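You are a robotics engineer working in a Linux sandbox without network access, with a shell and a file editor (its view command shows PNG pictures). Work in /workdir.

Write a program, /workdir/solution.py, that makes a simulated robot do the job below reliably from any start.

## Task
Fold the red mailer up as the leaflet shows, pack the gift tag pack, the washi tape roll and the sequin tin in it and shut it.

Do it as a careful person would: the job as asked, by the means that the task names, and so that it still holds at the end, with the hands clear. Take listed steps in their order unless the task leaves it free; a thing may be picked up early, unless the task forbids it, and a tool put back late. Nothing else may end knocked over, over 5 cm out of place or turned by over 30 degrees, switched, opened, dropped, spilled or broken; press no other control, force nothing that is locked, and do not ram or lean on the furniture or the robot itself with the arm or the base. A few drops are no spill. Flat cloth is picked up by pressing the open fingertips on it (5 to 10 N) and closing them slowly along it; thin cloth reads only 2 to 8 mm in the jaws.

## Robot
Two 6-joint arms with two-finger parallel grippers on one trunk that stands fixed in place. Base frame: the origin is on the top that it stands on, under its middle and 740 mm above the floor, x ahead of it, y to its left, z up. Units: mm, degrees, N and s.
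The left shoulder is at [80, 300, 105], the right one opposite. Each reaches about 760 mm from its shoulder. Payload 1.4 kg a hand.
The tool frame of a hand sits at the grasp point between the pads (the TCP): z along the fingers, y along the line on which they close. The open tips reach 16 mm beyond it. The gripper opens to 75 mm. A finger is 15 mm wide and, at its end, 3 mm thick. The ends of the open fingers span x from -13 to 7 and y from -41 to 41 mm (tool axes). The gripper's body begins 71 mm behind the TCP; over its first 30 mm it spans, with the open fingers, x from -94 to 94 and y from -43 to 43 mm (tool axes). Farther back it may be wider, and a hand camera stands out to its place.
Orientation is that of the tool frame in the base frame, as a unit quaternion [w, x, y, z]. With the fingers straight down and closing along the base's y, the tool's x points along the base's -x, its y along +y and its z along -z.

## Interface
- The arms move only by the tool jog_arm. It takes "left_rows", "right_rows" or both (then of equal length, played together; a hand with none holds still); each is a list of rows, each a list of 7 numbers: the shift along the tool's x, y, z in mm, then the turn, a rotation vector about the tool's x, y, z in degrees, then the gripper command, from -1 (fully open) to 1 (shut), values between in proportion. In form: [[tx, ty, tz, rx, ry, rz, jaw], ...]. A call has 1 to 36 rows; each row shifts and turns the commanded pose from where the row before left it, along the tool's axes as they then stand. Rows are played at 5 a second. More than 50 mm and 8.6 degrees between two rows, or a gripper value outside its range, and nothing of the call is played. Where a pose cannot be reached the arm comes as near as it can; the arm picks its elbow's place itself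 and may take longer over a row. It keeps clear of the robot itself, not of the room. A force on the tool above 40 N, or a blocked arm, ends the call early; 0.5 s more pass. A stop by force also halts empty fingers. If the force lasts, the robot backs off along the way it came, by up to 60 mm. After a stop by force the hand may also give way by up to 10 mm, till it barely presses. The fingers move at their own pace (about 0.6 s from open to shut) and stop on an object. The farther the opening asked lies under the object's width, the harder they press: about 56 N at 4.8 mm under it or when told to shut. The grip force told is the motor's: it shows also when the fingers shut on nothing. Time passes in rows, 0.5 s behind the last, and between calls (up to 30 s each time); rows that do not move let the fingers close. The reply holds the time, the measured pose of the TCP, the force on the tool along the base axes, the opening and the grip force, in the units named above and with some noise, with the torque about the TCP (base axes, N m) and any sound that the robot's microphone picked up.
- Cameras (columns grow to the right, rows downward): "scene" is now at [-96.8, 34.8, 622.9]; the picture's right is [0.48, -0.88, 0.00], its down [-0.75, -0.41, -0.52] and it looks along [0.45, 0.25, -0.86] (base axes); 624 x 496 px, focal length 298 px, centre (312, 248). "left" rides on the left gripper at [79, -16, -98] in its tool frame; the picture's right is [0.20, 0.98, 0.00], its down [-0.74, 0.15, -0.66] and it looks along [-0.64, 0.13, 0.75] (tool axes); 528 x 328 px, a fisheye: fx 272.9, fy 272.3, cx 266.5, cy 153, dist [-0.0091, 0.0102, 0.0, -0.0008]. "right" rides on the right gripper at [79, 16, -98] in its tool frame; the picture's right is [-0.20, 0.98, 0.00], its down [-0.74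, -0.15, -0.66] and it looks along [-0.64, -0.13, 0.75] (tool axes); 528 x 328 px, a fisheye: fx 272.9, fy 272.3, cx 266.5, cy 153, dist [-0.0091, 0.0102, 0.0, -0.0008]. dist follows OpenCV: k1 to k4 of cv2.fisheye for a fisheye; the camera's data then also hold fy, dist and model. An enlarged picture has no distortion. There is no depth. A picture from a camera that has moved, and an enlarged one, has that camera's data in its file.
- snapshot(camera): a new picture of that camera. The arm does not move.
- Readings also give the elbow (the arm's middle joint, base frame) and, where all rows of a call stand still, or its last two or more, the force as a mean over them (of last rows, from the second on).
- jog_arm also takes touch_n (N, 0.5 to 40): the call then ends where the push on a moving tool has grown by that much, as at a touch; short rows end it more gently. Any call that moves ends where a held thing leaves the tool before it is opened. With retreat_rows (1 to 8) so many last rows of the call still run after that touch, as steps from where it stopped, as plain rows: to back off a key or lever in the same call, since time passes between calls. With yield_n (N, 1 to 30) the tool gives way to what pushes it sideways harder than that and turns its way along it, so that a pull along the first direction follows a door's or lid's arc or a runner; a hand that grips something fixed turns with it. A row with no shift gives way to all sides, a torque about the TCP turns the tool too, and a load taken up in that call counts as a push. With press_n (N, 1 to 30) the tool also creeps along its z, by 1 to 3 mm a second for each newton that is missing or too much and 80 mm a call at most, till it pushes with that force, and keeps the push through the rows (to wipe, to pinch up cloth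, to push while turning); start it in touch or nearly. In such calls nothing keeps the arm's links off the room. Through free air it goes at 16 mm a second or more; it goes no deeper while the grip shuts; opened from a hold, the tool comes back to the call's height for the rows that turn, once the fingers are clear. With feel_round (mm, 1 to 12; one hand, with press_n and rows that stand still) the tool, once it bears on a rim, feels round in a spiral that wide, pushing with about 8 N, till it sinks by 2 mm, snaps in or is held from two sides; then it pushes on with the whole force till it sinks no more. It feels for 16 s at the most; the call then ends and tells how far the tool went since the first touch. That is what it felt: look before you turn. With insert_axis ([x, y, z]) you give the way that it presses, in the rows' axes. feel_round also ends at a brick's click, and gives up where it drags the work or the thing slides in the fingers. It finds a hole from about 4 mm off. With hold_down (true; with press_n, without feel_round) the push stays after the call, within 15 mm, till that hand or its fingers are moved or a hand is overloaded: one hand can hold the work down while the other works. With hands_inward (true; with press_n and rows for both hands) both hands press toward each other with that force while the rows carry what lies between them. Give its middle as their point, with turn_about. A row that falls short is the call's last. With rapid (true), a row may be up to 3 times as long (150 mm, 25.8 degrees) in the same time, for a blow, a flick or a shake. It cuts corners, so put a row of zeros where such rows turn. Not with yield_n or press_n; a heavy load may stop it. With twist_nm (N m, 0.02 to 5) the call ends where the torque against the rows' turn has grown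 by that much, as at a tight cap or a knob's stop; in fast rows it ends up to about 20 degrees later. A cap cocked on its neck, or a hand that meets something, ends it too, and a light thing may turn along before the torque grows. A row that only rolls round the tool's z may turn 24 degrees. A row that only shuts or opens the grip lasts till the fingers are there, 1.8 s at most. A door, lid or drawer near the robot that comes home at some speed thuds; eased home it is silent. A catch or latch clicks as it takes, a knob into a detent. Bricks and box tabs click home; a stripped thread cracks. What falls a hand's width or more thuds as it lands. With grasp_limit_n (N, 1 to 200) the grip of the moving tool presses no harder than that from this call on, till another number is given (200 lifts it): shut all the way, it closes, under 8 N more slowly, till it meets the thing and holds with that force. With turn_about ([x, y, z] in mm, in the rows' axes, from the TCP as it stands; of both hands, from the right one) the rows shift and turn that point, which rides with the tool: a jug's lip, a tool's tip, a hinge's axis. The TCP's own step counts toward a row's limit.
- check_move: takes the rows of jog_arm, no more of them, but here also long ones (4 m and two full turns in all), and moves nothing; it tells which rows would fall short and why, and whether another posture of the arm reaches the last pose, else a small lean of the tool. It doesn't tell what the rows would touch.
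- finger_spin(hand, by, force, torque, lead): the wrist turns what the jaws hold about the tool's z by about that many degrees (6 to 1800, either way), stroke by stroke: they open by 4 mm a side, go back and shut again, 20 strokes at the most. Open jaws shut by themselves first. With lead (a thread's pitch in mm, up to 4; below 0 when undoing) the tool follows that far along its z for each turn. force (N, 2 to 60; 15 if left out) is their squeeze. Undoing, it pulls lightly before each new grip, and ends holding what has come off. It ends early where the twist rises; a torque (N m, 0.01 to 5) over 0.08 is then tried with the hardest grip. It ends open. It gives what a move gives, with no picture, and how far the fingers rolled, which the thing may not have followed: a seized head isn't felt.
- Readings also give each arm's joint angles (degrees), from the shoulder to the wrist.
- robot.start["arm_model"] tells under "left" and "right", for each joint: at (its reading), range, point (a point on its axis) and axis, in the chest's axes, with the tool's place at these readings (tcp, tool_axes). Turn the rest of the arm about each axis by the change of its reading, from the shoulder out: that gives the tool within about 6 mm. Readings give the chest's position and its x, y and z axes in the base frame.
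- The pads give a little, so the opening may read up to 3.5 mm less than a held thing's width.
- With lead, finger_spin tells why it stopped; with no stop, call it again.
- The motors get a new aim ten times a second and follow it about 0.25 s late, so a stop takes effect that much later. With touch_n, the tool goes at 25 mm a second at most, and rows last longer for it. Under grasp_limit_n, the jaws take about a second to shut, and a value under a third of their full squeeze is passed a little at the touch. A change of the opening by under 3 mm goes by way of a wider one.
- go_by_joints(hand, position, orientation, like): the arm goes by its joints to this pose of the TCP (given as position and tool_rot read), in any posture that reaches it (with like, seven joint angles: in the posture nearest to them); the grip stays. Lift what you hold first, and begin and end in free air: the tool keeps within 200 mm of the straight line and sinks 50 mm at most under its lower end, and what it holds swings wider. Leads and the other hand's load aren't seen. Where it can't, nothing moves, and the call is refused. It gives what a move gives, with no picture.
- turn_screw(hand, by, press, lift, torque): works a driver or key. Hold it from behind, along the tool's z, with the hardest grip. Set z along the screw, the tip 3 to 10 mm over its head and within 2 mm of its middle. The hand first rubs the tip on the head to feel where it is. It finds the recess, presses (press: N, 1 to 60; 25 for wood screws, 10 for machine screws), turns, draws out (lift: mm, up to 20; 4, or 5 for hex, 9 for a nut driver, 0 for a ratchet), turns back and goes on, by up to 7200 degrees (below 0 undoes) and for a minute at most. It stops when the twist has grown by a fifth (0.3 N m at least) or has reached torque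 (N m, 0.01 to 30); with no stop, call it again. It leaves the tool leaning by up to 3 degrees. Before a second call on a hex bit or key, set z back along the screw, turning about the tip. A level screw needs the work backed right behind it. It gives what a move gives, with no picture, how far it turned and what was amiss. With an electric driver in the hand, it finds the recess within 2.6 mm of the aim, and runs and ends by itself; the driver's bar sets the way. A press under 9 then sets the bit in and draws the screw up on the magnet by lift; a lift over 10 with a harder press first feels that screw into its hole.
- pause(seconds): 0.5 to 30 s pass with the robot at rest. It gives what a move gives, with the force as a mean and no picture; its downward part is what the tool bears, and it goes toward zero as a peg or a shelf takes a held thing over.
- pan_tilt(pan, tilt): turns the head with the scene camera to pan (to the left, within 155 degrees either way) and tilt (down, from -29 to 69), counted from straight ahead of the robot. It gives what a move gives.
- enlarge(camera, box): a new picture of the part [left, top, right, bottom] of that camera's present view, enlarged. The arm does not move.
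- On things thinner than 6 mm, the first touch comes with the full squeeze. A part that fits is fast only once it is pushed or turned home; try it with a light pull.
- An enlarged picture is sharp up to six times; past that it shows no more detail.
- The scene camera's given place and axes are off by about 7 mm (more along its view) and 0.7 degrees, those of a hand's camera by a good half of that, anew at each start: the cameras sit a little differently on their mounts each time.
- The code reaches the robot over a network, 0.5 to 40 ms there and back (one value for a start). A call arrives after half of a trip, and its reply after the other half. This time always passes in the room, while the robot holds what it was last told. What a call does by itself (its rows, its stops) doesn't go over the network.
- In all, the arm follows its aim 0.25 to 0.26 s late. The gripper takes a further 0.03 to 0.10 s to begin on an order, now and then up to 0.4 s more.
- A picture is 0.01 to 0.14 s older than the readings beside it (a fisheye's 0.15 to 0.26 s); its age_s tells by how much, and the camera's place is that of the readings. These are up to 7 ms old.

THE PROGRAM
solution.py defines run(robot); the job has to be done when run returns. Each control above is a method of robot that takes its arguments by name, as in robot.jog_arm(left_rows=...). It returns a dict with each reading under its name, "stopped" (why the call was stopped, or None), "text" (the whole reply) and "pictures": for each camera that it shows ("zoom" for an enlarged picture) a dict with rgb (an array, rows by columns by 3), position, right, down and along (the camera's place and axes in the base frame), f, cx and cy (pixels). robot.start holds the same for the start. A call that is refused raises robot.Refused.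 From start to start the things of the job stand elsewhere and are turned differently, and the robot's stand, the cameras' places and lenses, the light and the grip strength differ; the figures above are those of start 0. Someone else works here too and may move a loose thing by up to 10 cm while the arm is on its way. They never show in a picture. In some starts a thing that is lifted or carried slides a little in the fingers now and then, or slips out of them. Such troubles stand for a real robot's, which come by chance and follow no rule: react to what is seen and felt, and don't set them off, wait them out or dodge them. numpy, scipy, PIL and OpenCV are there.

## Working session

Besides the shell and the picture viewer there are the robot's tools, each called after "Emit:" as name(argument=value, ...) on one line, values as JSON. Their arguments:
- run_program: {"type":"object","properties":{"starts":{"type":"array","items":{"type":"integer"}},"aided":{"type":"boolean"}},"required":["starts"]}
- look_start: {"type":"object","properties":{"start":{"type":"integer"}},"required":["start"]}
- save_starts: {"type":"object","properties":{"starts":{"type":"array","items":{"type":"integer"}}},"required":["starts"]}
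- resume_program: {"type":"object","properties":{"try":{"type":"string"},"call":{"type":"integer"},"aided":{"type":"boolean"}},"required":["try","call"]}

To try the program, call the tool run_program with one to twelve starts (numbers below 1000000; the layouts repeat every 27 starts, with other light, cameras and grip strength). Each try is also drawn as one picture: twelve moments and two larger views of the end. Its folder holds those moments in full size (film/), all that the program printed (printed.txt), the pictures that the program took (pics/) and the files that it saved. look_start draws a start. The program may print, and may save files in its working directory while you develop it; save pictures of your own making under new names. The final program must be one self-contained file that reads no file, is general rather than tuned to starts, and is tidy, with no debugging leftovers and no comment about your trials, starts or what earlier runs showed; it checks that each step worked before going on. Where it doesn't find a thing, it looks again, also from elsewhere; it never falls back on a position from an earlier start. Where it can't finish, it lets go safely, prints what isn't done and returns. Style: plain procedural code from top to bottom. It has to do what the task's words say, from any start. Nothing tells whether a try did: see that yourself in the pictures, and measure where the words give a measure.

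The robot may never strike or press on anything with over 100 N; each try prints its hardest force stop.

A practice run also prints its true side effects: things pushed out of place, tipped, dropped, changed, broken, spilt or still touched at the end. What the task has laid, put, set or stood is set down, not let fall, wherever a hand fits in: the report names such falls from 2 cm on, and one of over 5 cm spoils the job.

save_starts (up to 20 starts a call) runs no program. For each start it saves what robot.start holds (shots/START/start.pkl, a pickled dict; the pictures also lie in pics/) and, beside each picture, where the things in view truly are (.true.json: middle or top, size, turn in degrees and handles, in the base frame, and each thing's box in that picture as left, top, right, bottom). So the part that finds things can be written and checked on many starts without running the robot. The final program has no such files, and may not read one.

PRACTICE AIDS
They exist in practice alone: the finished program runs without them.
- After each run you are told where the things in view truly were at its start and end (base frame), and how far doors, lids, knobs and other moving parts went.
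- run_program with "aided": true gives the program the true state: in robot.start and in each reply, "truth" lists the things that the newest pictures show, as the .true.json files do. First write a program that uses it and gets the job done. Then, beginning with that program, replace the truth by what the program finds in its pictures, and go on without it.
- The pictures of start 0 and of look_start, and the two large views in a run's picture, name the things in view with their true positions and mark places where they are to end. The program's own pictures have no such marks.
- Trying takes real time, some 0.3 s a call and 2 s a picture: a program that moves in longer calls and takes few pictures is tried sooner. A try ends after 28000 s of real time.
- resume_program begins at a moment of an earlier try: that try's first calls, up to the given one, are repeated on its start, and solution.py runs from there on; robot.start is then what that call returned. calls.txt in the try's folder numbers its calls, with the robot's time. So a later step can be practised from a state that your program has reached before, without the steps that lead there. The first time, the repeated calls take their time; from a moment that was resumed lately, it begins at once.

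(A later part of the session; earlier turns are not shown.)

```bash
cd /workdir; cat my/vis.py; cat my/dbg.py; cat r.sh
```

```text
MOUNT = {'left': (np.array([78.55, -16.3, -97.7]), rotation([-34.38, -27.93, 74.68])),
         'right': (np.array([78.55, 16.3, -97.7]), rotation([-29.52, -36.23, 96.78]))}
VIEWPOINTS = [(230, -40, 80, -50, 0, -90), (190, 10, 90, -80, 50, -120), (200, 160, 110, -90, 60, -120), (220, 150, 100, -110, 60, -110),
              (230, 210, 130, -80, 30, 30), (220, 80, 90, -20, 40, 120), (190, 40, 70, -60, 0, 110)]


def outline_table():
    polygons = [outline[:, :2].astype('f4') for *_, outline in PANELS.values()]
    rows, fences = [], np.zeros((len(polygons), 8, 3))
    for i, V in enumerate(polygons):
        for j, (a, b) in enumerate(zip(V, np.roll(V, -1, 0))):
            length = np.linalg.norm(b - a)
            n = np.array([(b - a)[1], (a - b)[0]]) / length
            n *= np.sign(n @ (a - V.mean(0)))
            fences[i, j] = *n, -n @ a
            for t in np.arange(4, length - 3, 5):
                p = a + (b - a) * t / length
                cut = all(cv2.pointPolygonTest(W, tuple(map(float, p + n)), False) < 0 for W in polygons)
                rows.append([i, *p, 1.5, *n, 0, cut])
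    rows = np.array(rows)
    return rows[:, 0].astype(int), rows[:, 1:4], rows[:, 4:7], rows[:, 7] > 0, fences


OWNER, RIM, OUTWARD, CUT, FENCES = outline_table()


def mounted(hand, P, R, error):
    return P + R @ (MOUNT[hand][0] + error[12:15]), R @ rotation(error[15:]) @ MOUNT[hand][1]


def shifted(picture, error):
    R = np.column_stack([picture[k] for k in ('right', 'down', 'along')])
    return picture['position'] + R @ error[:3], R @ rotation(error[3:])


def project(view, points, pose=None):
    t, R = pose or view['pose']
    d = (np.atleast_2d(points) - t) @ R
    if 'dist' in view:
        r = np.hypot(d[:, 0], d[:, 1]) + 1e-9
        angle = np.minimum(np.arctan2(r, d[:, 2]), 1.6)
        scale = angle * np.polyval([*view['dist'][::-1], 1], angle ** 2) / r
    else:
        scale = 1 / np.maximum(d[:, 2], 30)
    return d[:, :2] * scale[:, None] * [view['f'], view.get('fy', view['f'])] + [view['cx'], view['cy']]


def arm_cover(view, hands):
    limbs = [([0, 0, 0], [0, 0, 10], 52), ([0, 0, 0], [-110, 0, 330], 24)]
    for hand in hands:
        P, R = measured(hand)
        (base, shoulder, elbow, wrist, W, _), joint_axes = chain(hand, ik(hand, P, R)[0])[2:]
        half, upper = S['last'][hand + '_width'] / 2, unit(elbow - shoulder)
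        limbs += [(base, shoulder, 52), (shoulder, elbow, 55), (elbow, elbow + 70 * upper, 66), (elbow + 45 * upper, wrist, 54),
                  (wrist, W, 58), (W, W + 80 * R[:, 2], 48), (W, W + 70 * joint_axes[4], 45)]
        parts = [([-65, 0, -82], [-20, 0, -82], 55), ([-20, 0, -118], MOUNT[hand][0], 14), (MOUNT[hand][0], MOUNT[hand][0], 32)]
        parts += [([x, s * (half + 14), -62], [0, s * half, 10], 16) for s in (1, -1) for x in (-85, -60, -35, -5)]
        limbs += [(P + R @ a, P + R @ b, radius) for a, b, radius in parts]
    cover = np.zeros(view['rgb'].shape[:2], 'u1')
    for a, b, radius in limbs:
        points = np.linspace(a, b, 10)
        for (u, v), depth in zip(np.clip(project(view, points), -9999, 9999), np.linalg.norm(points - view['pose'][0], axis=1)):
            cv2.circle(cover, (int(u), int(v)), int(1.1 * radius * view['f'] / depth), 1, -1)
    return cover > 0


def prepare(picture, camera):
    view = dict(picture)
    rgb = view['rgb'].astype('f4')
    view['redness'] = (rgb[..., 0] - np.maximum(rgb[..., 1], rgb[..., 2])) / (rgb[..., 0] + rgb[..., 1] + 10)
    if camera in BASE:
        view['q'] = sagged(camera, ik(camera, *reading(camera))[0])
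        view['pose'] = mounted(camera, *measured(camera), S['error'][camera])
        hidden = (cv2.blur(rgb[..., 0], (3, 3)) < 85) | arm_cover(view, [OTHER[camera]])
    else:
        view['pose'] = shifted(picture, S['error']['scene'])
        hidden = arm_cover(view, BASE)
    red = cv2.blur(view['redness'], (3, 3)) > 0.27
    view['hidden'] = hidden & ~red
    view['vote'] = np.where(red, 1, np.where(hidden, 0, -1)).astype('f4')
    return view


def snap(camera):
    return prepare(S['robot'].snapshot(camera=camera)['pictures'][camera], camera)


def head(pan, tilt):
    note(S['robot'].pan_tilt(pan=float(pan), tilt=float(tilt)))
    S['scene'] = snap('scene')
    return S['scene']


def close_up(points, margin):
    H, W = S['scene']['rgb'].shape[:2]
    uv = project(S['scene'], points)
    half = min(max(np.ptp(uv[:, 0]) / 2 + margin, (np.ptp(uv[:, 1]) / 2 + margin) * W / H), W / 2 - 1) * np.array([1, H / W])
    middle = np.clip((uv.min(0) + uv.max(0)) / 2, half, [W, H] - half)
    reply = S['robot'].enlarge(camera='scene', box=[int(v) for v in (*(middle - half), *(middle + half))])
    return prepare(reply['pictures']['zoom'], 'scene')


def frames(box):
    return [np.array(part) for part in zip(*fold(box).values())]


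def rim_points(box, local=RIM, owner=OWNER):
    R, t = frames(box)
    return np.einsum('nij,nj->ni', R[owner], local) + t[owner]


def first_hit(box, eye, points):
    R, t = frames(box)
    origin = np.einsum('pj,pji->pi', eye - t, R)
    rays = (points - eye) @ R
    k = (1.5 - origin[:, None, 2]) / (rays[..., 2] + 1e-9)
    hit = origin[:, None, :] + k[..., None] * rays
    hit[..., 2] = 1
    return np.where((hit @ FENCES.transpose(0, 2, 1) <= 0).all(2) & (k > 0), k, np.inf)


def visible_rim(view, box):
    R, t = frames(box)
    eye = view['pose'][0]
    sight = eye - rim_points(box)
    distance = np.linalg.norm(sight, axis=1)
    sight = np.einsum('nj,nji->ni', sight / distance[:, None], R[OWNER])
    local = RIM + 1.5 * np.sign(sight[:, 2:]) * UP
    P, beyond, ahead = (rim_points(box, local + d) for d in (0, OUTWARD, np.cross(UP, OUTWARD)))
    uv = project(view, P)
    along = project(view, ahead) - uv
    normal = along[:, ::-1] * [1, -1] / (np.linalg.norm(along, axis=1)[:, None] + 1e-9)
    normal *= np.sign(((project(view, beyond) - uv) * normal).sum(1))[:, None]
    aside = normal @ view['pose'][1][:, :2].T
    hits = first_hit(box, eye, P)
    hits[OWNER, np.arange(len(P))] = np.inf
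    in_front = (hits.min(0) - 1) * distance > -1
    clear = np.isinf(first_hit(box, eye, P + 3 * aside).min(0)) & np.isinf(first_hit(box, eye, P + 8 * aside).min(0))
    cut_shows = CUT & ((sight * OUTWARD).sum(1) > 0.45) & (box.get('back', 0) > 45)
    framed = (uv > 4).all(1) & (uv < np.array(view['rgb'].shape[1::-1]) - 5).all(1)
    keep = in_front & framed & (clear | cut_shows) & (abs(sight[:, 2]) > 0.08)
    return local[keep], OWNER[keep], uv[keep], normal[keep]


def edge_profile(view, uv, normal, reach):
    steps = np.arange(-reach - 2, reach + 2.1, 0.5)
    along = normal[:, ::-1] * [1, -1]
    sample = lambda image, q: map_coordinates(image, [q[..., 1], q[..., 0]], order=1, cval=np.nan, output='f4')
    q = uv[:, None] + steps[:, None] * normal[:, None]
    redness = sum(sample(view['redness'], q + d * along[:, None]) for d in (-2, 0, 2)) / 3
    hidden = sample(view['hidden'].astype('f4'), q + 1.5 * normal[:, None])[:, 4:-4] != 0
    drop = np.nan_to_num(np.minimum(redness[:, 1:-7], 0.6) - redness[:, 7:-1]) * (redness[:, :-8] > 0.28)
    return steps[4:-4], np.where(hidden, 0, np.maximum(drop, 0)), hidden


def match_edges(view, box, reach):
    local, owner, uv, normal = visible_rim(view, box)
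    steps, drop, hidden = edge_profile(view, uv, normal, reach)
    best = np.argmax(np.minimum(drop, 0.3) + 0.2 * drop - 0.003 * abs(steps), 1)
    found = drop[np.arange(len(best)), best] > 0.14
    weight = drop ** 3 * (abs(steps - steps[best, None]) <= 2) + 1e-12
    offset = weight @ steps / weight.sum(1)
    return dict(local=local[found], owner=owner[found], at=(uv + offset[:, None] * normal)[found], normal=normal[found],
                offset=offset[found], expected=(~hidden[:, len(steps) // 2]).sum())


def edge_errors(view, match, box, pose=None):
    return ((project(view, rim_points(box, match['local'], match['owner']), pose) - match['at']) * match['normal']).sum(1)


def locate_blank(view):
    cell, corner = 6, np.array([-260, -760])
    X, Y = np.meshgrid(np.arange(180) * cell + corner[0], np.arange(254) * cell + corner[1])
    uv = project(view, np.stack([X, Y, 0 * X + 3], -1).reshape(-1, 3)).reshape(*X.shape, 2).astype('f4')
    votes = cv2.remap(view['vote'], uv, None, cv2.INTER_LINEAR)
    results = []
    for yaw in range(0, 360, 4):
        shape = np.zeros((109, 109), 'u1')
        for *_, outline in PANELS.values():
            cv2.fillConvexPoly(shape, np.round(16 * ((outline @ turn(UP, yaw).T)[:, :2] / cell + 54)).astype('i4'), 1, shift=4)
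        pattern = 1.5 * shape - 0.5 * cv2.dilate(shape, np.ones((7, 7)))
        _, score, _, (i, j) = cv2.minMaxLoc(cv2.matchTemplate(votes, pattern.astype('f4'), cv2.TM_CCORR))
        results.append((score / shape.sum(), corner[0] + (i + 54) * cell, corner[1] + (j + 54) * cell, yaw))
    score, x, y, yaw = max(results)
    return score, dict(x=float(x), y=float(y), yaw=float(yaw))


def fit_edges(view, box, spread, reaches):
    keys = list(spread)
    prior, scale = np.array([box.get(k, 0.) for k in keys]), np.array(list(spread.values()), float)
    for reach in reaches:
        match = match_edges(view, box, reach)

        def errors(values):
            e = edge_errors(view, match, {**box, **dict(zip(keys, values))})
            return np.r_[e / (1 + (6 * e / reach) ** 2) ** 0.3, 3 * (values - prior) / scale]

        box = {**box, **dict(zip(keys, np.clip(least_squares(errors, [box.get(k, 0.) for k in keys], ftol=1e-3).x, prior - 4 * scale, prior + 4 * scale)))}
    match = match_edges(view, box, 3)
    return box, 2 * (abs(match['offset']) < 2).sum() - match['expected']


def silhouettes(view, boxes, shrink):
    H, W = view['vote'].shape
    corners = [np.einsum('nij,kj->nki', R, PANELS[name][3]) + t[:, None] for name, (R, t) in fold(boxes).items()]
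    corners = [np.round(16 * (project(view, c.reshape(-1, 3)) + 0.5) / shrink - 8).astype('i4').reshape(len(c), -1, 2) for c in corners]
    for polygons in zip(*corners):
        mask = np.zeros((H // shrink, W // shrink), 'u1')
        for polygon in polygons:
            cv2.fillConvexPoly(mask, polygon, 1, shift=4)
        yield mask


def fit_region(view, prior, spread, count=60, rounds=24):
    keys, random = list(spread), np.random.default_rng(0)
    centre, scale = np.array([prior.get(k, 0.) for k in keys]), np.array(list(spread.values()), float)
    votes = cv2.resize(view['vote'], None, fx=0.5, fy=0.5, interpolation=cv2.INTER_AREA)
    per_square_mm = (view['f'] / 2 / np.linalg.norm(view['pose'][0] - [prior['x'], prior['y'], 40])) ** 2
    mean, covariance = np.zeros(len(keys)), 1.5 * np.eye(len(keys))
    for _ in range(rounds):
        z = np.clip(random.multivariate_normal(mean, covariance, count), -5, 5)
        masks = silhouettes(view, {**prior, **dict(zip(keys, (centre + z * scale).T))}, 2)
        score = np.array([votes[mask > 0].sum() for mask in masks]) / per_square_mm - 40 * np.log1p(z ** 2).sum(1)
        best = z[np.argsort(-score)[:count // 5]]
        mean, covariance = best.mean(0), 0.55 * covariance + 0.45 * (best - mean).T @ (best - mean) / len(best)
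    return np.sort(score)[-count // 5:].mean(), {**prior, **dict(zip(keys, centre + mean * scale))}


def best_fit(view, priors, spread):
    fits = []
    for prior in priors:
        overlap, box = fit_region(view, prior, spread)
        box, edges = fit_edges(view, box, spread, (6, 4, 3))
        fits.append((overlap + 25 * edges + 300 * (prior is priors[0]), box))
    return max(fits, key=lambda fit: fit[0])[1]


def misfit(view, box):
    mask = next(silhouettes(view, {**box, **{k: np.array([box[k]]) for k in ('x', 'y', 'yaw')}}, 1))
    inward, outward = (cv2.distanceTransform(m, cv2.DIST_L2, 3) for m in (mask, 1 - mask))
    mm = view['f'] / np.linalg.norm(view['pose'][0] - [box['x'], box['y'], 40])
    missing, extra = (view['vote'] < 0) & (inward > 3 * mm) & (inward < 14 * mm), (view['vote'] > 0) & (outward > 3 * mm) & (outward < 14 * mm)
    return sum(cv2.morphologyEx(part.astype('u1'), cv2.MORPH_OPEN, np.ones((int(4 * mm),) * 2)).sum() for part in (missing, extra)) / mm ** 2


def fit_camera(view, box):
    t, R = view['pose']
    moved = lambda x: (t + x[:3], rotation(x[3:]) @ R)
    x = np.zeros(6)
    for reach in (36, 24, 14, 8, 4, 3):
        match = match_edges({**view, 'pose': moved(x)}, box, reach)
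        errors = lambda x: np.r_[edge_errors(view, match, box, moved(x)), x[:3] / (8 if reach > 20 else 40), x[3:] / 6]
        x = least_squares(errors, x, loss='cauchy', f_scale=max(0.7, reach / 6), ftol=1e-3).x
    good = abs(edge_errors(view, match, box, moved(x))) < 1.2
    return {k: match[k][good] for k in ('local', 'owner', 'at', 'normal')} if good.sum() > max(30, 0.55 * match['expected']) else None


FINGER_ENDS = np.array([[5, -39, 15.5], [5, 39, 15.5]])


def finger_ends(hand, views):
    image = np.percentile([view['rgb'][..., 0] for view in views], 60, axis=0).astype('f4')
    ends = []
    for u, v in project(views[0], FINGER_ENDS, MOUNT[hand]).astype(int) - [35, 32]:
        patch = cv2.resize(image[v:v + 80, u:u + 70], None, fx=4, fy=4, interpolation=cv2.INTER_CUBIC)
        dark = patch < (np.percentile(patch, 5) + np.median(patch[:60])) / 2
        _, labels, stats, _ = cv2.connectedComponentsWithStats(dark.astype('u1'))
        rows, columns = np.nonzero(labels == 1 + np.argmax(stats[1:, 4]))
        ends.append([u + columns[rows < rows.min() + 10].mean() / 4 - 0.4, v + rows.min() / 4 - 0.5])
    return np.array(ends)


def solve_errors(box, scene, pictures):
    scene_match = fit_camera(scene, box)
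    matches = {hand: [(view, m) for view in views for m in [fit_camera(view, box)] if m] for hand, views in pictures.items()}
    if scene_match is None or min(map(len, matches.values())) < 4:
        return None
    ends = {hand: finger_ends(hand, views) for hand, views in pictures.items()}
    split = lambda x: ({**box, 'x': x[0], 'y': x[1], 'yaw': x[2]}, dict(scene=x[3:9], left=x[9:27], right=x[27:]))
    weighed = lambda e: e / np.sqrt(len(e) / 20)

    def errors(x):
        trial, error = split(x)
        parts = [2 * weighed(edge_errors(scene, scene_match, trial, shifted(scene, error['scene']))), error['scene'] / [7, 7, 12, 0.7, 0.7, 0.7]]
        for hand in BASE:
            e = error[hand]
            parts += [weighed(edge_errors(view, m, trial, mounted(hand, *corrected(hand, view['q'], e), e))) for view, m in matches[hand]]
            parts += [(e - USUAL_ERROR) / ERROR_SPREAD, 1.5 * (project(pictures[hand][0], FINGER_ENDS, mounted(hand, np.zeros(3), np.eye(3), e)) - ends[hand]).ravel()]
        return np.concatenate(parts)

    result = least_squares(errors, np.r_[box['x'], box['y'], box['yaw'], np.zeros(6), USUAL_ERROR, USUAL_ERROR], loss='soft_l1', f_scale=2, ftol=1e-4)
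    say('calibrated', [len(m) for m in matches.values()], round(result.cost))
    return split(result.x)


def top_face(name, yaw, cell):
    grid = np.arange(-48 // cell, 48 // cell + 1) * cell
    x, y, _ = np.moveaxis(np.dstack([*np.meshgrid(grid, grid), np.zeros((len(grid),) * 2)]) @ turn(UP, yaw), 2, 0)
    r = np.hypot(x, y)
    layers = {'gift tag pack': [((abs(x) < 39) & (abs(y) < 24), (190, 145, 95)), ((abs(x - 26) < 8) & (abs(y + 3) < 10), (155, 118, 82)),
                                ((x > -32) & (x < 13.5) & (abs(y) < 14) & (abs(y) < 22 - 1.3 * x + 0.1), (235, 230, 210)),
                                ((y > -9) & (abs(x + 14) < 3.6 - 0.32 * y), (85, 120, 70))],
              'washi tape roll': [(r < 22.5, (205, 105, 125)), (r < 16.5, (190, 165, 160)), (r < 14.5, (75, 75, 65))],
              'sequin tin': [(r < 24.5, (175, 172, 165)), (r < 21, (60, 85, 160)), (r < 10, (95, 115, 170))]}[name]
    face = np.zeros((*r.shape, 3), 'f4')
    for region, colour in layers:
        face[region] = colour
    return face, layers[0][0].astype('f4')


def tints(rgb):
    r, g, b = np.moveaxis(np.log(rgb.astype('f4') + 12), 2, 0)
    return np.dstack([(r + g + b) / 3, 1.5 * (r - g), 1.5 * (b - g)])


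def match_item(view, name, low, high, cell, yaws, top):
    X, Y = np.meshgrid(*(np.arange(a - 48, b + 49, cell) for a, b in zip(low, high)))
    uv = project(view, np.stack([X, Y, 0 * X + top], -1).reshape(-1, 3)).reshape(*X.shape, 2).astype('f4')
    image = tints(cv2.remap(view['rgb'], uv, None, cv2.INTER_LINEAR))
    channels, energy = cv2.split(image), (image ** 2).sum(2)
    results = []
    for yaw in yaws:
        face, mask = top_face(name, yaw, cell)
        face, weight = tints(face), mask / mask.sum()
        usual = np.tensordot(weight, face, 2)
        pattern = (face - usual) * weight[..., None]
        contrast = (pattern * (face - usual)).sum()
        mean = np.dstack([cv2.matchTemplate(c, weight, cv2.TM_CCORR) for c in channels])
        spread = np.maximum(cv2.matchTemplate(energy, weight, cv2.TM_CCORR) - (mean ** 2).sum(2), 0.3 * contrast)
        score = cv2.matchTemplate(image, pattern, cv2.TM_CCORR) / np.sqrt(spread * contrast) - 0.4 * ((mean - usual)[..., 1:] ** 2).sum(2)
        _, best, _, (i, j) = cv2.minMaxLoc(score)
        results.append((best, low[0] + i * cell, low[1] + j * cell, yaw))
    return max(results)


def locate_item(view, name, low, high, top=22):
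    oblong = name == 'gift tag pack'
    score, x, y, yaw = match_item(view, name, low, high, 3, range(0, 360 if oblong else 1, 12), top)
    score, x, y, yaw = match_item(view, name, (x - 6, y - 6), (x + 6, y + 6), 1, yaw + np.arange(-8, 9, 2) * oblong, top)
    return score, np.array([x, y, top - 13.]), yaw if oblong else None


def on_board(view, p):
    ring = project(view, [p + 48 * turn(UP, a)[:, 0] for a in range(0, 360, 15)])
    return (map_coordinates(tints(view['rgb'])[..., 1], ring.T[::-1]) < -0.2).mean() > 0.4


def items_around(view, p):
    found = {}
    for name in S['to pack']:
        score, at, yaw = locate_item(view, name, p[:2] - 130, p[:2] + 130)
        if score > 0.5 and not on_board(view, at):
            score, at, yaw = locate_item(view, name, at[:2] - 21, at[:2] + 21, 16)
        say('HOVER', name, '%.2f' % score, at, yaw, true_item(name))
        if score > 0.5:
            found[name] = at, yaw
    return found


def sampled(view, image, points):
    u, v = project(view, points.reshape(-1, 3)).T
    return map_coordinates(image, [v, u], order=0).reshape(points.shape[:-1])


def locate_leaflet(view):
    red = np.where(view['rgb'][..., 0] < 60, 0, cv2.blur(tints(view['rgb'])[..., 1], (3, 3)))
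    drawing, margin = [(-20, -10), (20, -10), (0, 12)], [(-66, -25), (66, -25), (-55, 30), (55, 30), (-35, -43), (35, -43)]
    cells = np.array([[(u + du, v + dv) for du, dv in drawing + margin] for u in (-137, 0, 137) for v in (52, 138, 226)])
    sheet = np.dstack([cells[..., 0], 6 + 0.47 * cells[..., 1], 0.88 * cells[..., 1]])
    places, yaws = np.mgrid[200:650:8, -450:451:8, 0:1].reshape(3, -1).T, np.arange(-170, -9, 4)
    samples = (sampled(view, red, places[:, None, None] + sheet @ turn(UP, yaw).T) for yaw in yaws)
    score = np.array([np.clip((seen[..., :3].min(2) - seen[..., 3:].max(2)) / 0.25, 0, 1).mean(1) for seen in samples])
    weight = score ** 8 / (score ** 8).sum()
    say('leaflet', round(score.max(), 2), weight.sum(0) @ places, round(weight.sum(1) @ yaws))
    return (weight.sum(0) @ places, turn(UP, weight.sum(1) @ yaws)) if score.max() > 0.45 else None


def locate_board(view):
    grid = np.moveaxis(np.mgrid[-200:700:4, -750:750:4, 6:7][..., 0], 0, 2)
    green = sampled(view, (tints(view['rgb'])[..., 1] < -0.35) & ~view['hidden'], grid).astype('u1')
    _, labels, stats, _ = cv2.connectedComponentsWithStats(cv2.morphologyEx(green, cv2.MORPH_CLOSE, np.ones((5, 5))))
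    if stats[1:, 4].max(initial=0) < 200:
        return None
    (x, y), size, yaw = cv2.minAreaRect(grid[labels == 1 + stats[1:, 4].argmax()][:, :2].astype('f4'))
    return np.array([x, y, 0]), turn(UP, yaw), np.array(size) / 2


import copy, pickle
np.set_printoptions(precision=1, suppress=True, linewidth=200)
STATE=None; DRY=False
KNOWN = {}; LOG = []; VIEWS = []; LINES = []
NAMES = {'front wall': 'front', 'back wall': 'back', 'lid': 'lid', 'tuck flap': 'tuck'}
for _s, _n in ((1, 'right '), (-1, 'left ')):
    for _a, _b in (('front ear', 'front ear'), ('back ear', 'back ear'), ('lid wing', 'wing'), ('outer wall', 'outer'), ('wall top', 'top'), ('inner wall', 'inner')):
        NAMES[_n + _a] = (_b, _s)
def learn(r):
    for t in r.get('truth') or []: KNOWN[t['name']] = t
def mine(p):
    a, b, d = S.get('gauge', (np.zeros(3), np.zeros(3), 0))
    return b + turn(UP, d) @ (np.array(p, float) - a)
def set_gauge(box):
    if 'red mailer' not in KNOWN: return
    m = KNOWN['red mailer']
    S['gauge'] = np.r_[m['centre'][:2], 0], np.array([box['x'], box['y'], 0]), ((box['yaw'] - m['yaw'] + 180) % 360 - 180) * 0.6
def tb():
    if 'red mailer' not in KNOWN: return S['box']
    m = KNOWN['red mailer']; c = mine(m['centre'])
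    box = dict(x=c[0], y=c[1], yaw=(m['yaw'] + S.get('gauge', [0] * 3)[2] + 30) % 360 - 30)
    for n, k in NAMES.items():
        if 'red mailer ' + n in KNOWN: box[k] = KNOWN['red mailer ' + n]['now'] * (1 if isinstance(k, str) else 1)
    return box
def short(k): return k[0].upper() if isinstance(k, str) else ''.join(w[0] for w in k[0].split()) + '+-'[k[1] < 0]
def show(b): return f"({b['x']:.0f},{b['y']:.0f},{b['yaw']:.0f}) " + ' '.join(f'{short(k)}{v:.0f}' for k, v in b.items() if k in PANELS and abs(v) > 2.5 and (isinstance(k, str) or k[0] == 'wing' or not 65 < b.get(('inner', k[1]), 0)))
def ts():
    m = KNOWN.get('red mailer')
    return show(tb()) + (f" tilt{m['tilt']:.0f}" if m and m['tilt'] > 1 else '')
def say(*a): LINES.append(' '.join(map(str, a)))
def state(): return copy.deepcopy({k: v for k, v in S.items() if k not in ('robot', 'last', 'scene', 'strict')})
def mark(tag):
    if LOG and tag: LOG[-1].setdefault('tags', []).append(tag); LOG[-1]['S'] = state(); LOG[-1]['known'] = dict(KNOWN)
def st(hand, tag='', tip=TIP):
    b = tb(); B = turn(UP, b['yaw'])
    i = lambda v: ','.join('%.0f' % a for a in v)
    mark(tag)
    say(tag, hand[0], i(B.T @ (tip_of(hand, tip) - [b['x'], b['y'], 0])), 'F', i(B.T @ force(hand)), 'w%.0f' % S['last'][hand + '_width'], ts())
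class Spy:
    def __init__(s, robot): s.robot = robot; s.start = robot.start; s.Refused = robot.Refused
    def __getattr__(s, name):
        def call(**k):
            r = getattr(s.robot, name)(**k); learn(r)
            if 'left_position' in r: LOG.append(dict(clock=r.get('clock', 0), known=dict(KNOWN), r={k: v for k, v in r.items() if k not in ('pictures', 'text', 'truth')}))
            if r.get('stopped') or [k for k in r if 'reach' in k]: say('STOP', r.get('stopped'), [r[k] for k in r if 'reach' in k])
            if r.get('heard'): say('HEARD', r['heard'])
            return r
        return call
def keep(tag, camera, view, **more):
    if not DRY: VIEWS.append(dict(tag=tag, camera=camera, picture={k: v for k, v in view.items() if k not in ('redness', 'hidden', 'vote', 'pose', 'q')}, last={k: v for k, v in S['last'].items() if k not in ('pictures', 'text', 'truth')},
                 error=dict(S['error']), truth=tb() if KNOWN else None, tilt=KNOWN.get('red mailer', {}).get('tilt'), items={n: (mine(k['centre']), k.get('yaw')) for n, k in KNOWN.items() if 'mailer' not in n}, **more))
def dump():
    pickle.dump(LOG, open('log.pkl', 'wb')); pickle.dump(VIEWS, open('views.pkl', 'wb')); open('lines.txt', 'w').write('\n'.join(LINES) + '\n')
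def expect(*a, **k): pass
def true_item(n): return (mine(KNOWN[n]['centre']), KNOWN[n].get('yaw'), KNOWN[n].get('tilt')) if n in KNOWN else ''
def item_log(n):
    if n in KNOWN: say('ITEM', n, turn(UP, -tb()['yaw']) @ (mine(KNOWN[n]['centre']) - inside(tb(), 0, 0, 0)), KNOWN[n].get('tilt'))
def looked(view, box, bad, wide, camera='scene'):
    import sys
    tag = sys._getframe(2).f_code.co_name
    keep(tag, camera, view, est=dict(box)); tag += '*' * (camera != 'scene'); mark('L:' + tag); t = tb()
    err = {k: (box.get(k, 0) - t.get(k, 0) + 180) % 360 - 180 for k in {*box, *t}}
    say('LOOK', tag, show(box), 'mis%.0f' % bad, 'WIDE' * wide, '| err', *['%s%+.0f' % (k if k in ('x', 'y', 'yaw') else short(k), e) for k, e in err.items() if abs(e) > (2.5 if k in ('x', 'y', 'yaw') else 5 if isinstance(k, str) else 12)])
_begin = begin
def begin(robot):
    global STATE
    if not DRY and robot.start['clock'] < 1: STATE = None
    _begin(Spy(robot))
    if STATE: S.update(STATE[0]); KNOWN.update(STATE[1])
    learn(robot.start)
    if STATE: S['scene'] = snap('scene'); S.setdefault('seen', {}); S.setdefault('to pack', list(ITEMS))
    if STATE and 'seen' not in STATE[0]: S['box'] = tb(); S['turner'] = S.get('W')
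def VARIANT(): return int(abs(S['robot'].start['left_position'][2]) * 10) % 4
#!/bin/bash
# r.sh "stages" [run call [nodry]]: build the pipeline with these stages, optionally from a saved state, and dry-run it
cd /workdir; if [ -n "$2" ]; then python3 my/state.py $2 $3 > /tmp/state.py; else echo > /tmp/state.py; fi
if [ "$1" = all ]; then echo > /tmp/stages.py; else echo "STAGES = '$1'" > /tmp/stages.py; fi
./b.sh my/lib.py my/vis.py my/dbg.py /tmp/state.py my/ops.py my/main2.py /tmp/stages.py; [ -n "$2" ] && [ -z "$4" ] && python3 my/dry.py; python3 my/undef.py
```

```bash
cd /workdir; for s in 7 8 34 35; do echo "## $s"; head -30 runs/083_start$s/lines.txt | cut -c1-260; done
```

```text
## 7
spot gift tag pack 0.84 [ 244. -292.    9.] 92 (array([ 245., -294.,   14.]), 92.0, 0)
spot washi tape roll 0.78 [ 334. -295.    9.] None (array([ 335., -295.,   14.]), 89.0, 0)
spot sequin tin 0.77 [ 424. -297.    9.] None (array([ 425., -296.,   14.]), 89.0, 0)
leaflet 0.89 [477.2 135.5   0. ] -101
board (array([ 332., -294.,    0.]), array([140.,  60.]))
blank (128,129,274)  0.91 75.00 true (127,131,274) 
ROOMY (135,10,274)  [ 20. 160.   0.] 6
touch l 2,96,5 F 1,1,13 w0 (127,131,274) 
slid l -26,120,5 F 3,-1,9 w0 (154,166,276) 
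blank (157,166,276)  0.93 98.00 true (155,168,276) 
ROOMY (135,10,276)  [ 14. 128.   0.] 5
calibrated [7, 7] 70
{'scene': array([-0.2,  1.4, 14.4,  0.8,  0.3, -0.8]), 'left': array([ 0.4, -0.1,  0.2, -2.4, -0.2, -2.2,  3. ,  0.5,  1.3,  0.1, -1.2, -0.2,  4.1,  2. , -4.2, -0.2,  0.3, -0.1]), 'right': array([ 0.6, -0.1,  0.2, -4.5, -1. ,  1.9, -3.3, -0.6,  2.4,  0.1, -1.1
leaflet 1.0 [486.2 155.4   0. ] -100
board (array([ 348., -290.,    0.]), array([ 60., 140.]))
flip ease left 3.8853896931788667 [-0.   0.2 -1. ]
STOP None ["row 1 (row 1: the arm would meet the robot's body; short by 19.0 mm and 0.0 degrees)"]
STOP None ["row 1 (row 1: the arm would meet the robot's body; short by 5.0 mm and 0.0 degrees)"]
STOP None ["row 1 (row 1: the arm would meet the robot's body; short by 10.0 mm and 1.0 degrees)"]
STOP None ["row 1 (row 1: the arm would meet the robot's body; short by 14.0 mm and 1.0 degrees)"]
STOP None ["row 1 (row 1: the arm would meet the robot's body; short by 19.0 mm and 1.0 degrees)"]
STOP None ["row 1 (row 1: the arm would meet the robot's body; short by 24.0 mm and 1.0 degrees)"]
STOP None ["row 1 (row 1: the arm would meet the robot's body; short by 28.0 mm and 2.0 degrees)"]
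STOP None ["row 1 (row 1: the arm would meet the robot's body; short by 33.0 mm and 2.0 degrees)"]
SETBACK flip out of reach
LOOK raise_front (166,166,276)  mis175  | err
flip ease left 3.8853998816495183 [-0.   0.2 -1. ]
STOP None ["row 18 (row 18: the arm would meet the robot's body; short by 10.0 mm and 3.0 degrees)"]
STOP None ["row 2 (row 2: the arm would meet the robot's body; short by 5.0 mm and 0.0 degrees)"]
STOP None ["row 1 (row 1: the arm would meet the robot's body; short by 12.0 mm and 3.0 degrees)"]
## 8
spot gift tag pack 0.81 [ 385. -251.    9.] 292 (array([ 390., -248.,   14.]), -66.0, 0)
spot washi tape roll 0.72 [ 301. -280.    9.] None (array([ 306., -280.,   14.]), -69.0, 0)
spot sequin tin 0.72 [ 218. -311.    9.] None (array([ 222., -312.,   14.]), -69.0, 0)
leaflet 0.93 [468.  126.4   0. ] -107
board (array([ 300.7, -279. ,    0. ]), array([136. ,  57.9]))
blank (146,85,283)  0.92 142.00 true (148,90,283) 
ROOMY (136,10,283)  [ 14. 148.   0.] 6
touch l 4,92,4 F 1,1,10 w0 (148,90,283) 
slid l -23,103,4 F 5,0,8 w0 (154,178,286) 
blank (152,172,286)  0.86 123.00 true (154,178,286) 
ROOMY (137,10,286)  [  8. 128.   0.] 5
calibrated [7, 7] 58
{'scene': array([-0.6, -0.8, -2.7,  0.3, -0.3, -0.4]), 'left': array([-0.4, -0.5,  0.1,  0.1,  2.2, -1.6,  1.3, -1.1, -1.2,  0.2, -0.8,  0.4,  2.2,  3.8,  5.3, -0.1,  0.2,  0. ]), 'right': array([ 0.3,  0. , -0.2, -1.2, -0.6,  0.8, -1.4,  0.9, -0.3, -0.2, -1. 
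leaflet 1.0 [474.8 137.5   0. ] -106
board (array([ 307.5, -274.2,    0. ]), array([136.6,  58.4]))
flip ease left 3.6276294330299423 [-0.1  0.3 -1. ]
STOP None ["row 17 (row 17: the arm would meet the robot's body; short by 3.0 mm and 1.0 degrees)"]
STOP None ["row 1 (row 1: the arm would meet the robot's body; short by 19.0 mm and 2.0 degrees)"]
STOP None ["row 1 (row 1: the arm would meet the robot's body; short by 4.0 mm and 0.0 degrees)"]
STOP None ["row 1 (row 1: the arm would meet the robot's body; short by 10.0 mm and 0.0 degrees)"]
STOP None ["row 1 (row 1: the arm would meet the robot's body; short by 15.0 mm and 0.0 degrees)"]
STOP None ["row 1 (row 1: the arm would meet the robot's body; short by 19.0 mm and 1.0 degrees)"]
STOP None ["row 1 (row 1: the arm would meet the robot's body; short by 24.0 mm and 1.0 degrees)"]
STOP None ["row 1 (row 1: the arm would meet the robot's body; short by 29.0 mm and 1.0 degrees)"]
STOP None ["row 1 (row 1: the arm would meet the robot's body; short by 34.0 mm and 1.0 degrees)"]
SETBACK flip out of reach
STOP None ["row 1 (row 1: the arm would meet the robot's body; short by 23.0 mm and 0.0 degrees)"]
STOP None ["row 1 (row 1: the arm would meet the robot's body; short by 23.0 mm and 0.0 degrees)"]
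STOP None ["row 1 (row 1: the arm would meet the robot's body; short by 23.0 mm and 0.0 degrees)"]
STOP None ["row 1 (row 1: the arm would meet the robot's body; short by 23.0 mm and 0.0 degrees)"]
## 34
spot gift tag pack 0.88 [ 247. -297.    9.] 92 (array([ 245., -294.,   14.]), 92.0, 0)
spot washi tape roll 0.82 [ 338. -299.    9.] None (array([ 335., -295.,   14.]), 89.0, 0)
spot sequin tin 0.74 [ 430. -300.    9.] None (array([ 425., -296.,   14.]), 89.0, 0)
leaflet 0.89 [484.8 142.5   0. ] -100
board (array([ 338., -300.,    0.]), array([ 58., 138.]))
blank (125,125,275)  0.95 -48.00 true (127,131,274) 
ROOMY (135,10,275)  [ 20. 120.   0.] 5
calibrated [7, 7] 75
{'scene': array([ 2.2, -1.2, 20.5,  0.5, -0. , -0.4]), 'left': array([ 0.3,  0.1,  0.3, -2.6, -0.2, -2.4,  2.1,  1.2,  2.5,  0.1, -1.3, -0.2, -2.7,  0.4, -4.6, -0.4,  0. , -0.4]), 'right': array([ 0.7, -0.1,  0.2, -4.5, -1. ,  1.7, -3.7, -0.8,  2.3,  0.1, -1.2
leaflet 1.0 [485.8 157.    0. ] -100
board (array([ 348., -290.,    0.]), array([ 56., 136.]))
ROOMY (137,130,274)  [14.  8.  0.] 1
touch l -0,-0,5 F 2,0,13 w0 (137,130,274) 
slid l -5,12,5 F 3,-3,8 w0 (149,137,274) 
LOOK raise_front (149,137,274)  mis490  | err
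flip ease right 1.477378112619697 [-0.   0.2 -1. ]
abut r 34,-121,7 F -1,-1,2 w75 (150,137,274) 
STOP None ["row 4 (row 4: the arm would meet the robot's body; short by 6.0 mm and 1.0 degrees)"]
STOP None ["row 1 (row 1: the arm would meet the robot's body; short by 30.0 mm and 5.0 degrees)"]
STOP None ["row 1 (row 1: the arm would meet the robot's body; short by 35.0 mm and 6.0 degrees)"]
SETBACK flip out of reach
LOOK raise_front (150,136,275)  mis517  | err
flip ease right 1.961675380005384 [-0.   0.2 -1. ]
STOP None ["row 1 (row 1: the arm would meet the robot's body; short by 11.0 mm and 0.0 degrees)"]
abut r 40,-123,4 F -1,-2,6 w75 (152,137,274) 
STOP None ["row 3 (row 3: the arm would meet the robot's body; short by 6.0 mm and 1.0 degrees)"]
STOP None ["row 1 (row 1: the arm would meet the robot's body; short by 25.0 mm and 2.0 degrees)"]
STOP None ["row 1 (row 1: the arm would meet the robot's body; short by 28.0 mm and 3.0 degrees)"]
STOP None ["row 1 (row 1: the arm would meet the robot's body; short by 34.0 mm and 4.0 degrees)"]
SETBACK flip out of reach
## 35
spot gift tag pack 0.82 [ 372. -256.    9.] 292 (array([ 390., -248.,   14.]), -66.0, 0)
spot washi tape roll 0.75 [ 289. -287.    9.] None (array([ 306., -280.,   14.]), -69.0, 0)
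spot sequin tin 0.77 [ 207. -321.    9.] None (array([ 222., -312.,   14.]), -69.0, 0)
leaflet 0.9 [457.  120.8   0. ] -106
board (array([ 297.3, -292.1,    0. ]), array([137.8,  60.9]))
blank (136,73,284)  0.98 149.00 true (148,90,283) 
ROOMY (137,10,284)  [  6. 132.   0.] 9
touch l 12,79,4 F 2,0,11 w0 (148,90,283) 
slid l -9,89,4 F 4,0,7 w0 (159,177,285) 
blank (146,161,286)  0.90 125.00 true (159,178,285) 
ROOMY (137,10,286)  [  6. 148.   0.] 6
calibrated [7, 7] 62
{'scene': array([-5.3,  3.9, 12.1,  1.6, -0.5,  0.1]), 'left': array([-0.2, -0.4, -0. ,  0.1,  2.2, -2. ,  1.2, -1.5, -1.4,  0.1, -0.8,  0.1, -0.7, -3. ,  5.8,  0.2,  0. , -0.2]), 'right': array([ 0.5, -0. , -0. , -1.4, -0.6,  0.8, -0.3,  0.1, -0. , -0.1, -0.9
leaflet 1.0 [473.5 140.7   0. ] -105
board (array([ 309.1, -272.6,    0. ]), array([138.2,  59.7]))
flip ease left 3.825866739558661 [-0.1  0.3 -1. ]
STOP None ["row 1 (row 1: the arm would meet the robot's body; short by 6.0 mm and 1.0 degrees)"]
STOP None ["row 1 (row 1: the arm would meet the robot's body; short by 5.0 mm and 1.0 degrees)"]
STOP None ["row 1 (row 1: the arm would meet the robot's body; short by 4.0 mm and 0.0 degrees)"]
STOP None ["row 1 (row 1: the arm would meet the robot's body; short by 14.0 mm and 1.0 degrees)"]
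STOP None ["row 1 (row 1: the arm would meet the robot's body; short by 18.0 mm and 1.0 degrees)"]
STOP None ["row 1 (row 1: the arm would meet the robot's body; short by 23.0 mm and 1.0 degrees)"]
STOP None ["row 2 (row 2: the arm would meet the robot's body; short by 3.0 mm and 1.0 degrees)"]
STOP None ["row 1 (row 1: the arm would meet the robot's body; short by 9.0 mm and 2.0 degrees)"]
STOP None ["row 1 (row 1: the arm would meet the robot's body; short by 13.0 mm and 2.0 degrees)"]
STOP None ["row 1 (row 1: the arm would meet the robot's body; short by 18.0 mm and 2.0 degrees)"]
STOP None ["row 1 (row 1: the arm would meet the robot's body; short by 21.0 mm and 2.0 degrees)"]
abut l 19,-132,16 F 1,0,1 w75 (159,177,286) 
STOP None ["row 1 (row 1: the arm would meet the robot's body; short by 5.0 mm and 1.0 degrees)"]
STOP None ["row 1 (row 1: the arm would meet the robot's body; short by 9.0 mm and 2.0 degrees)"]
```

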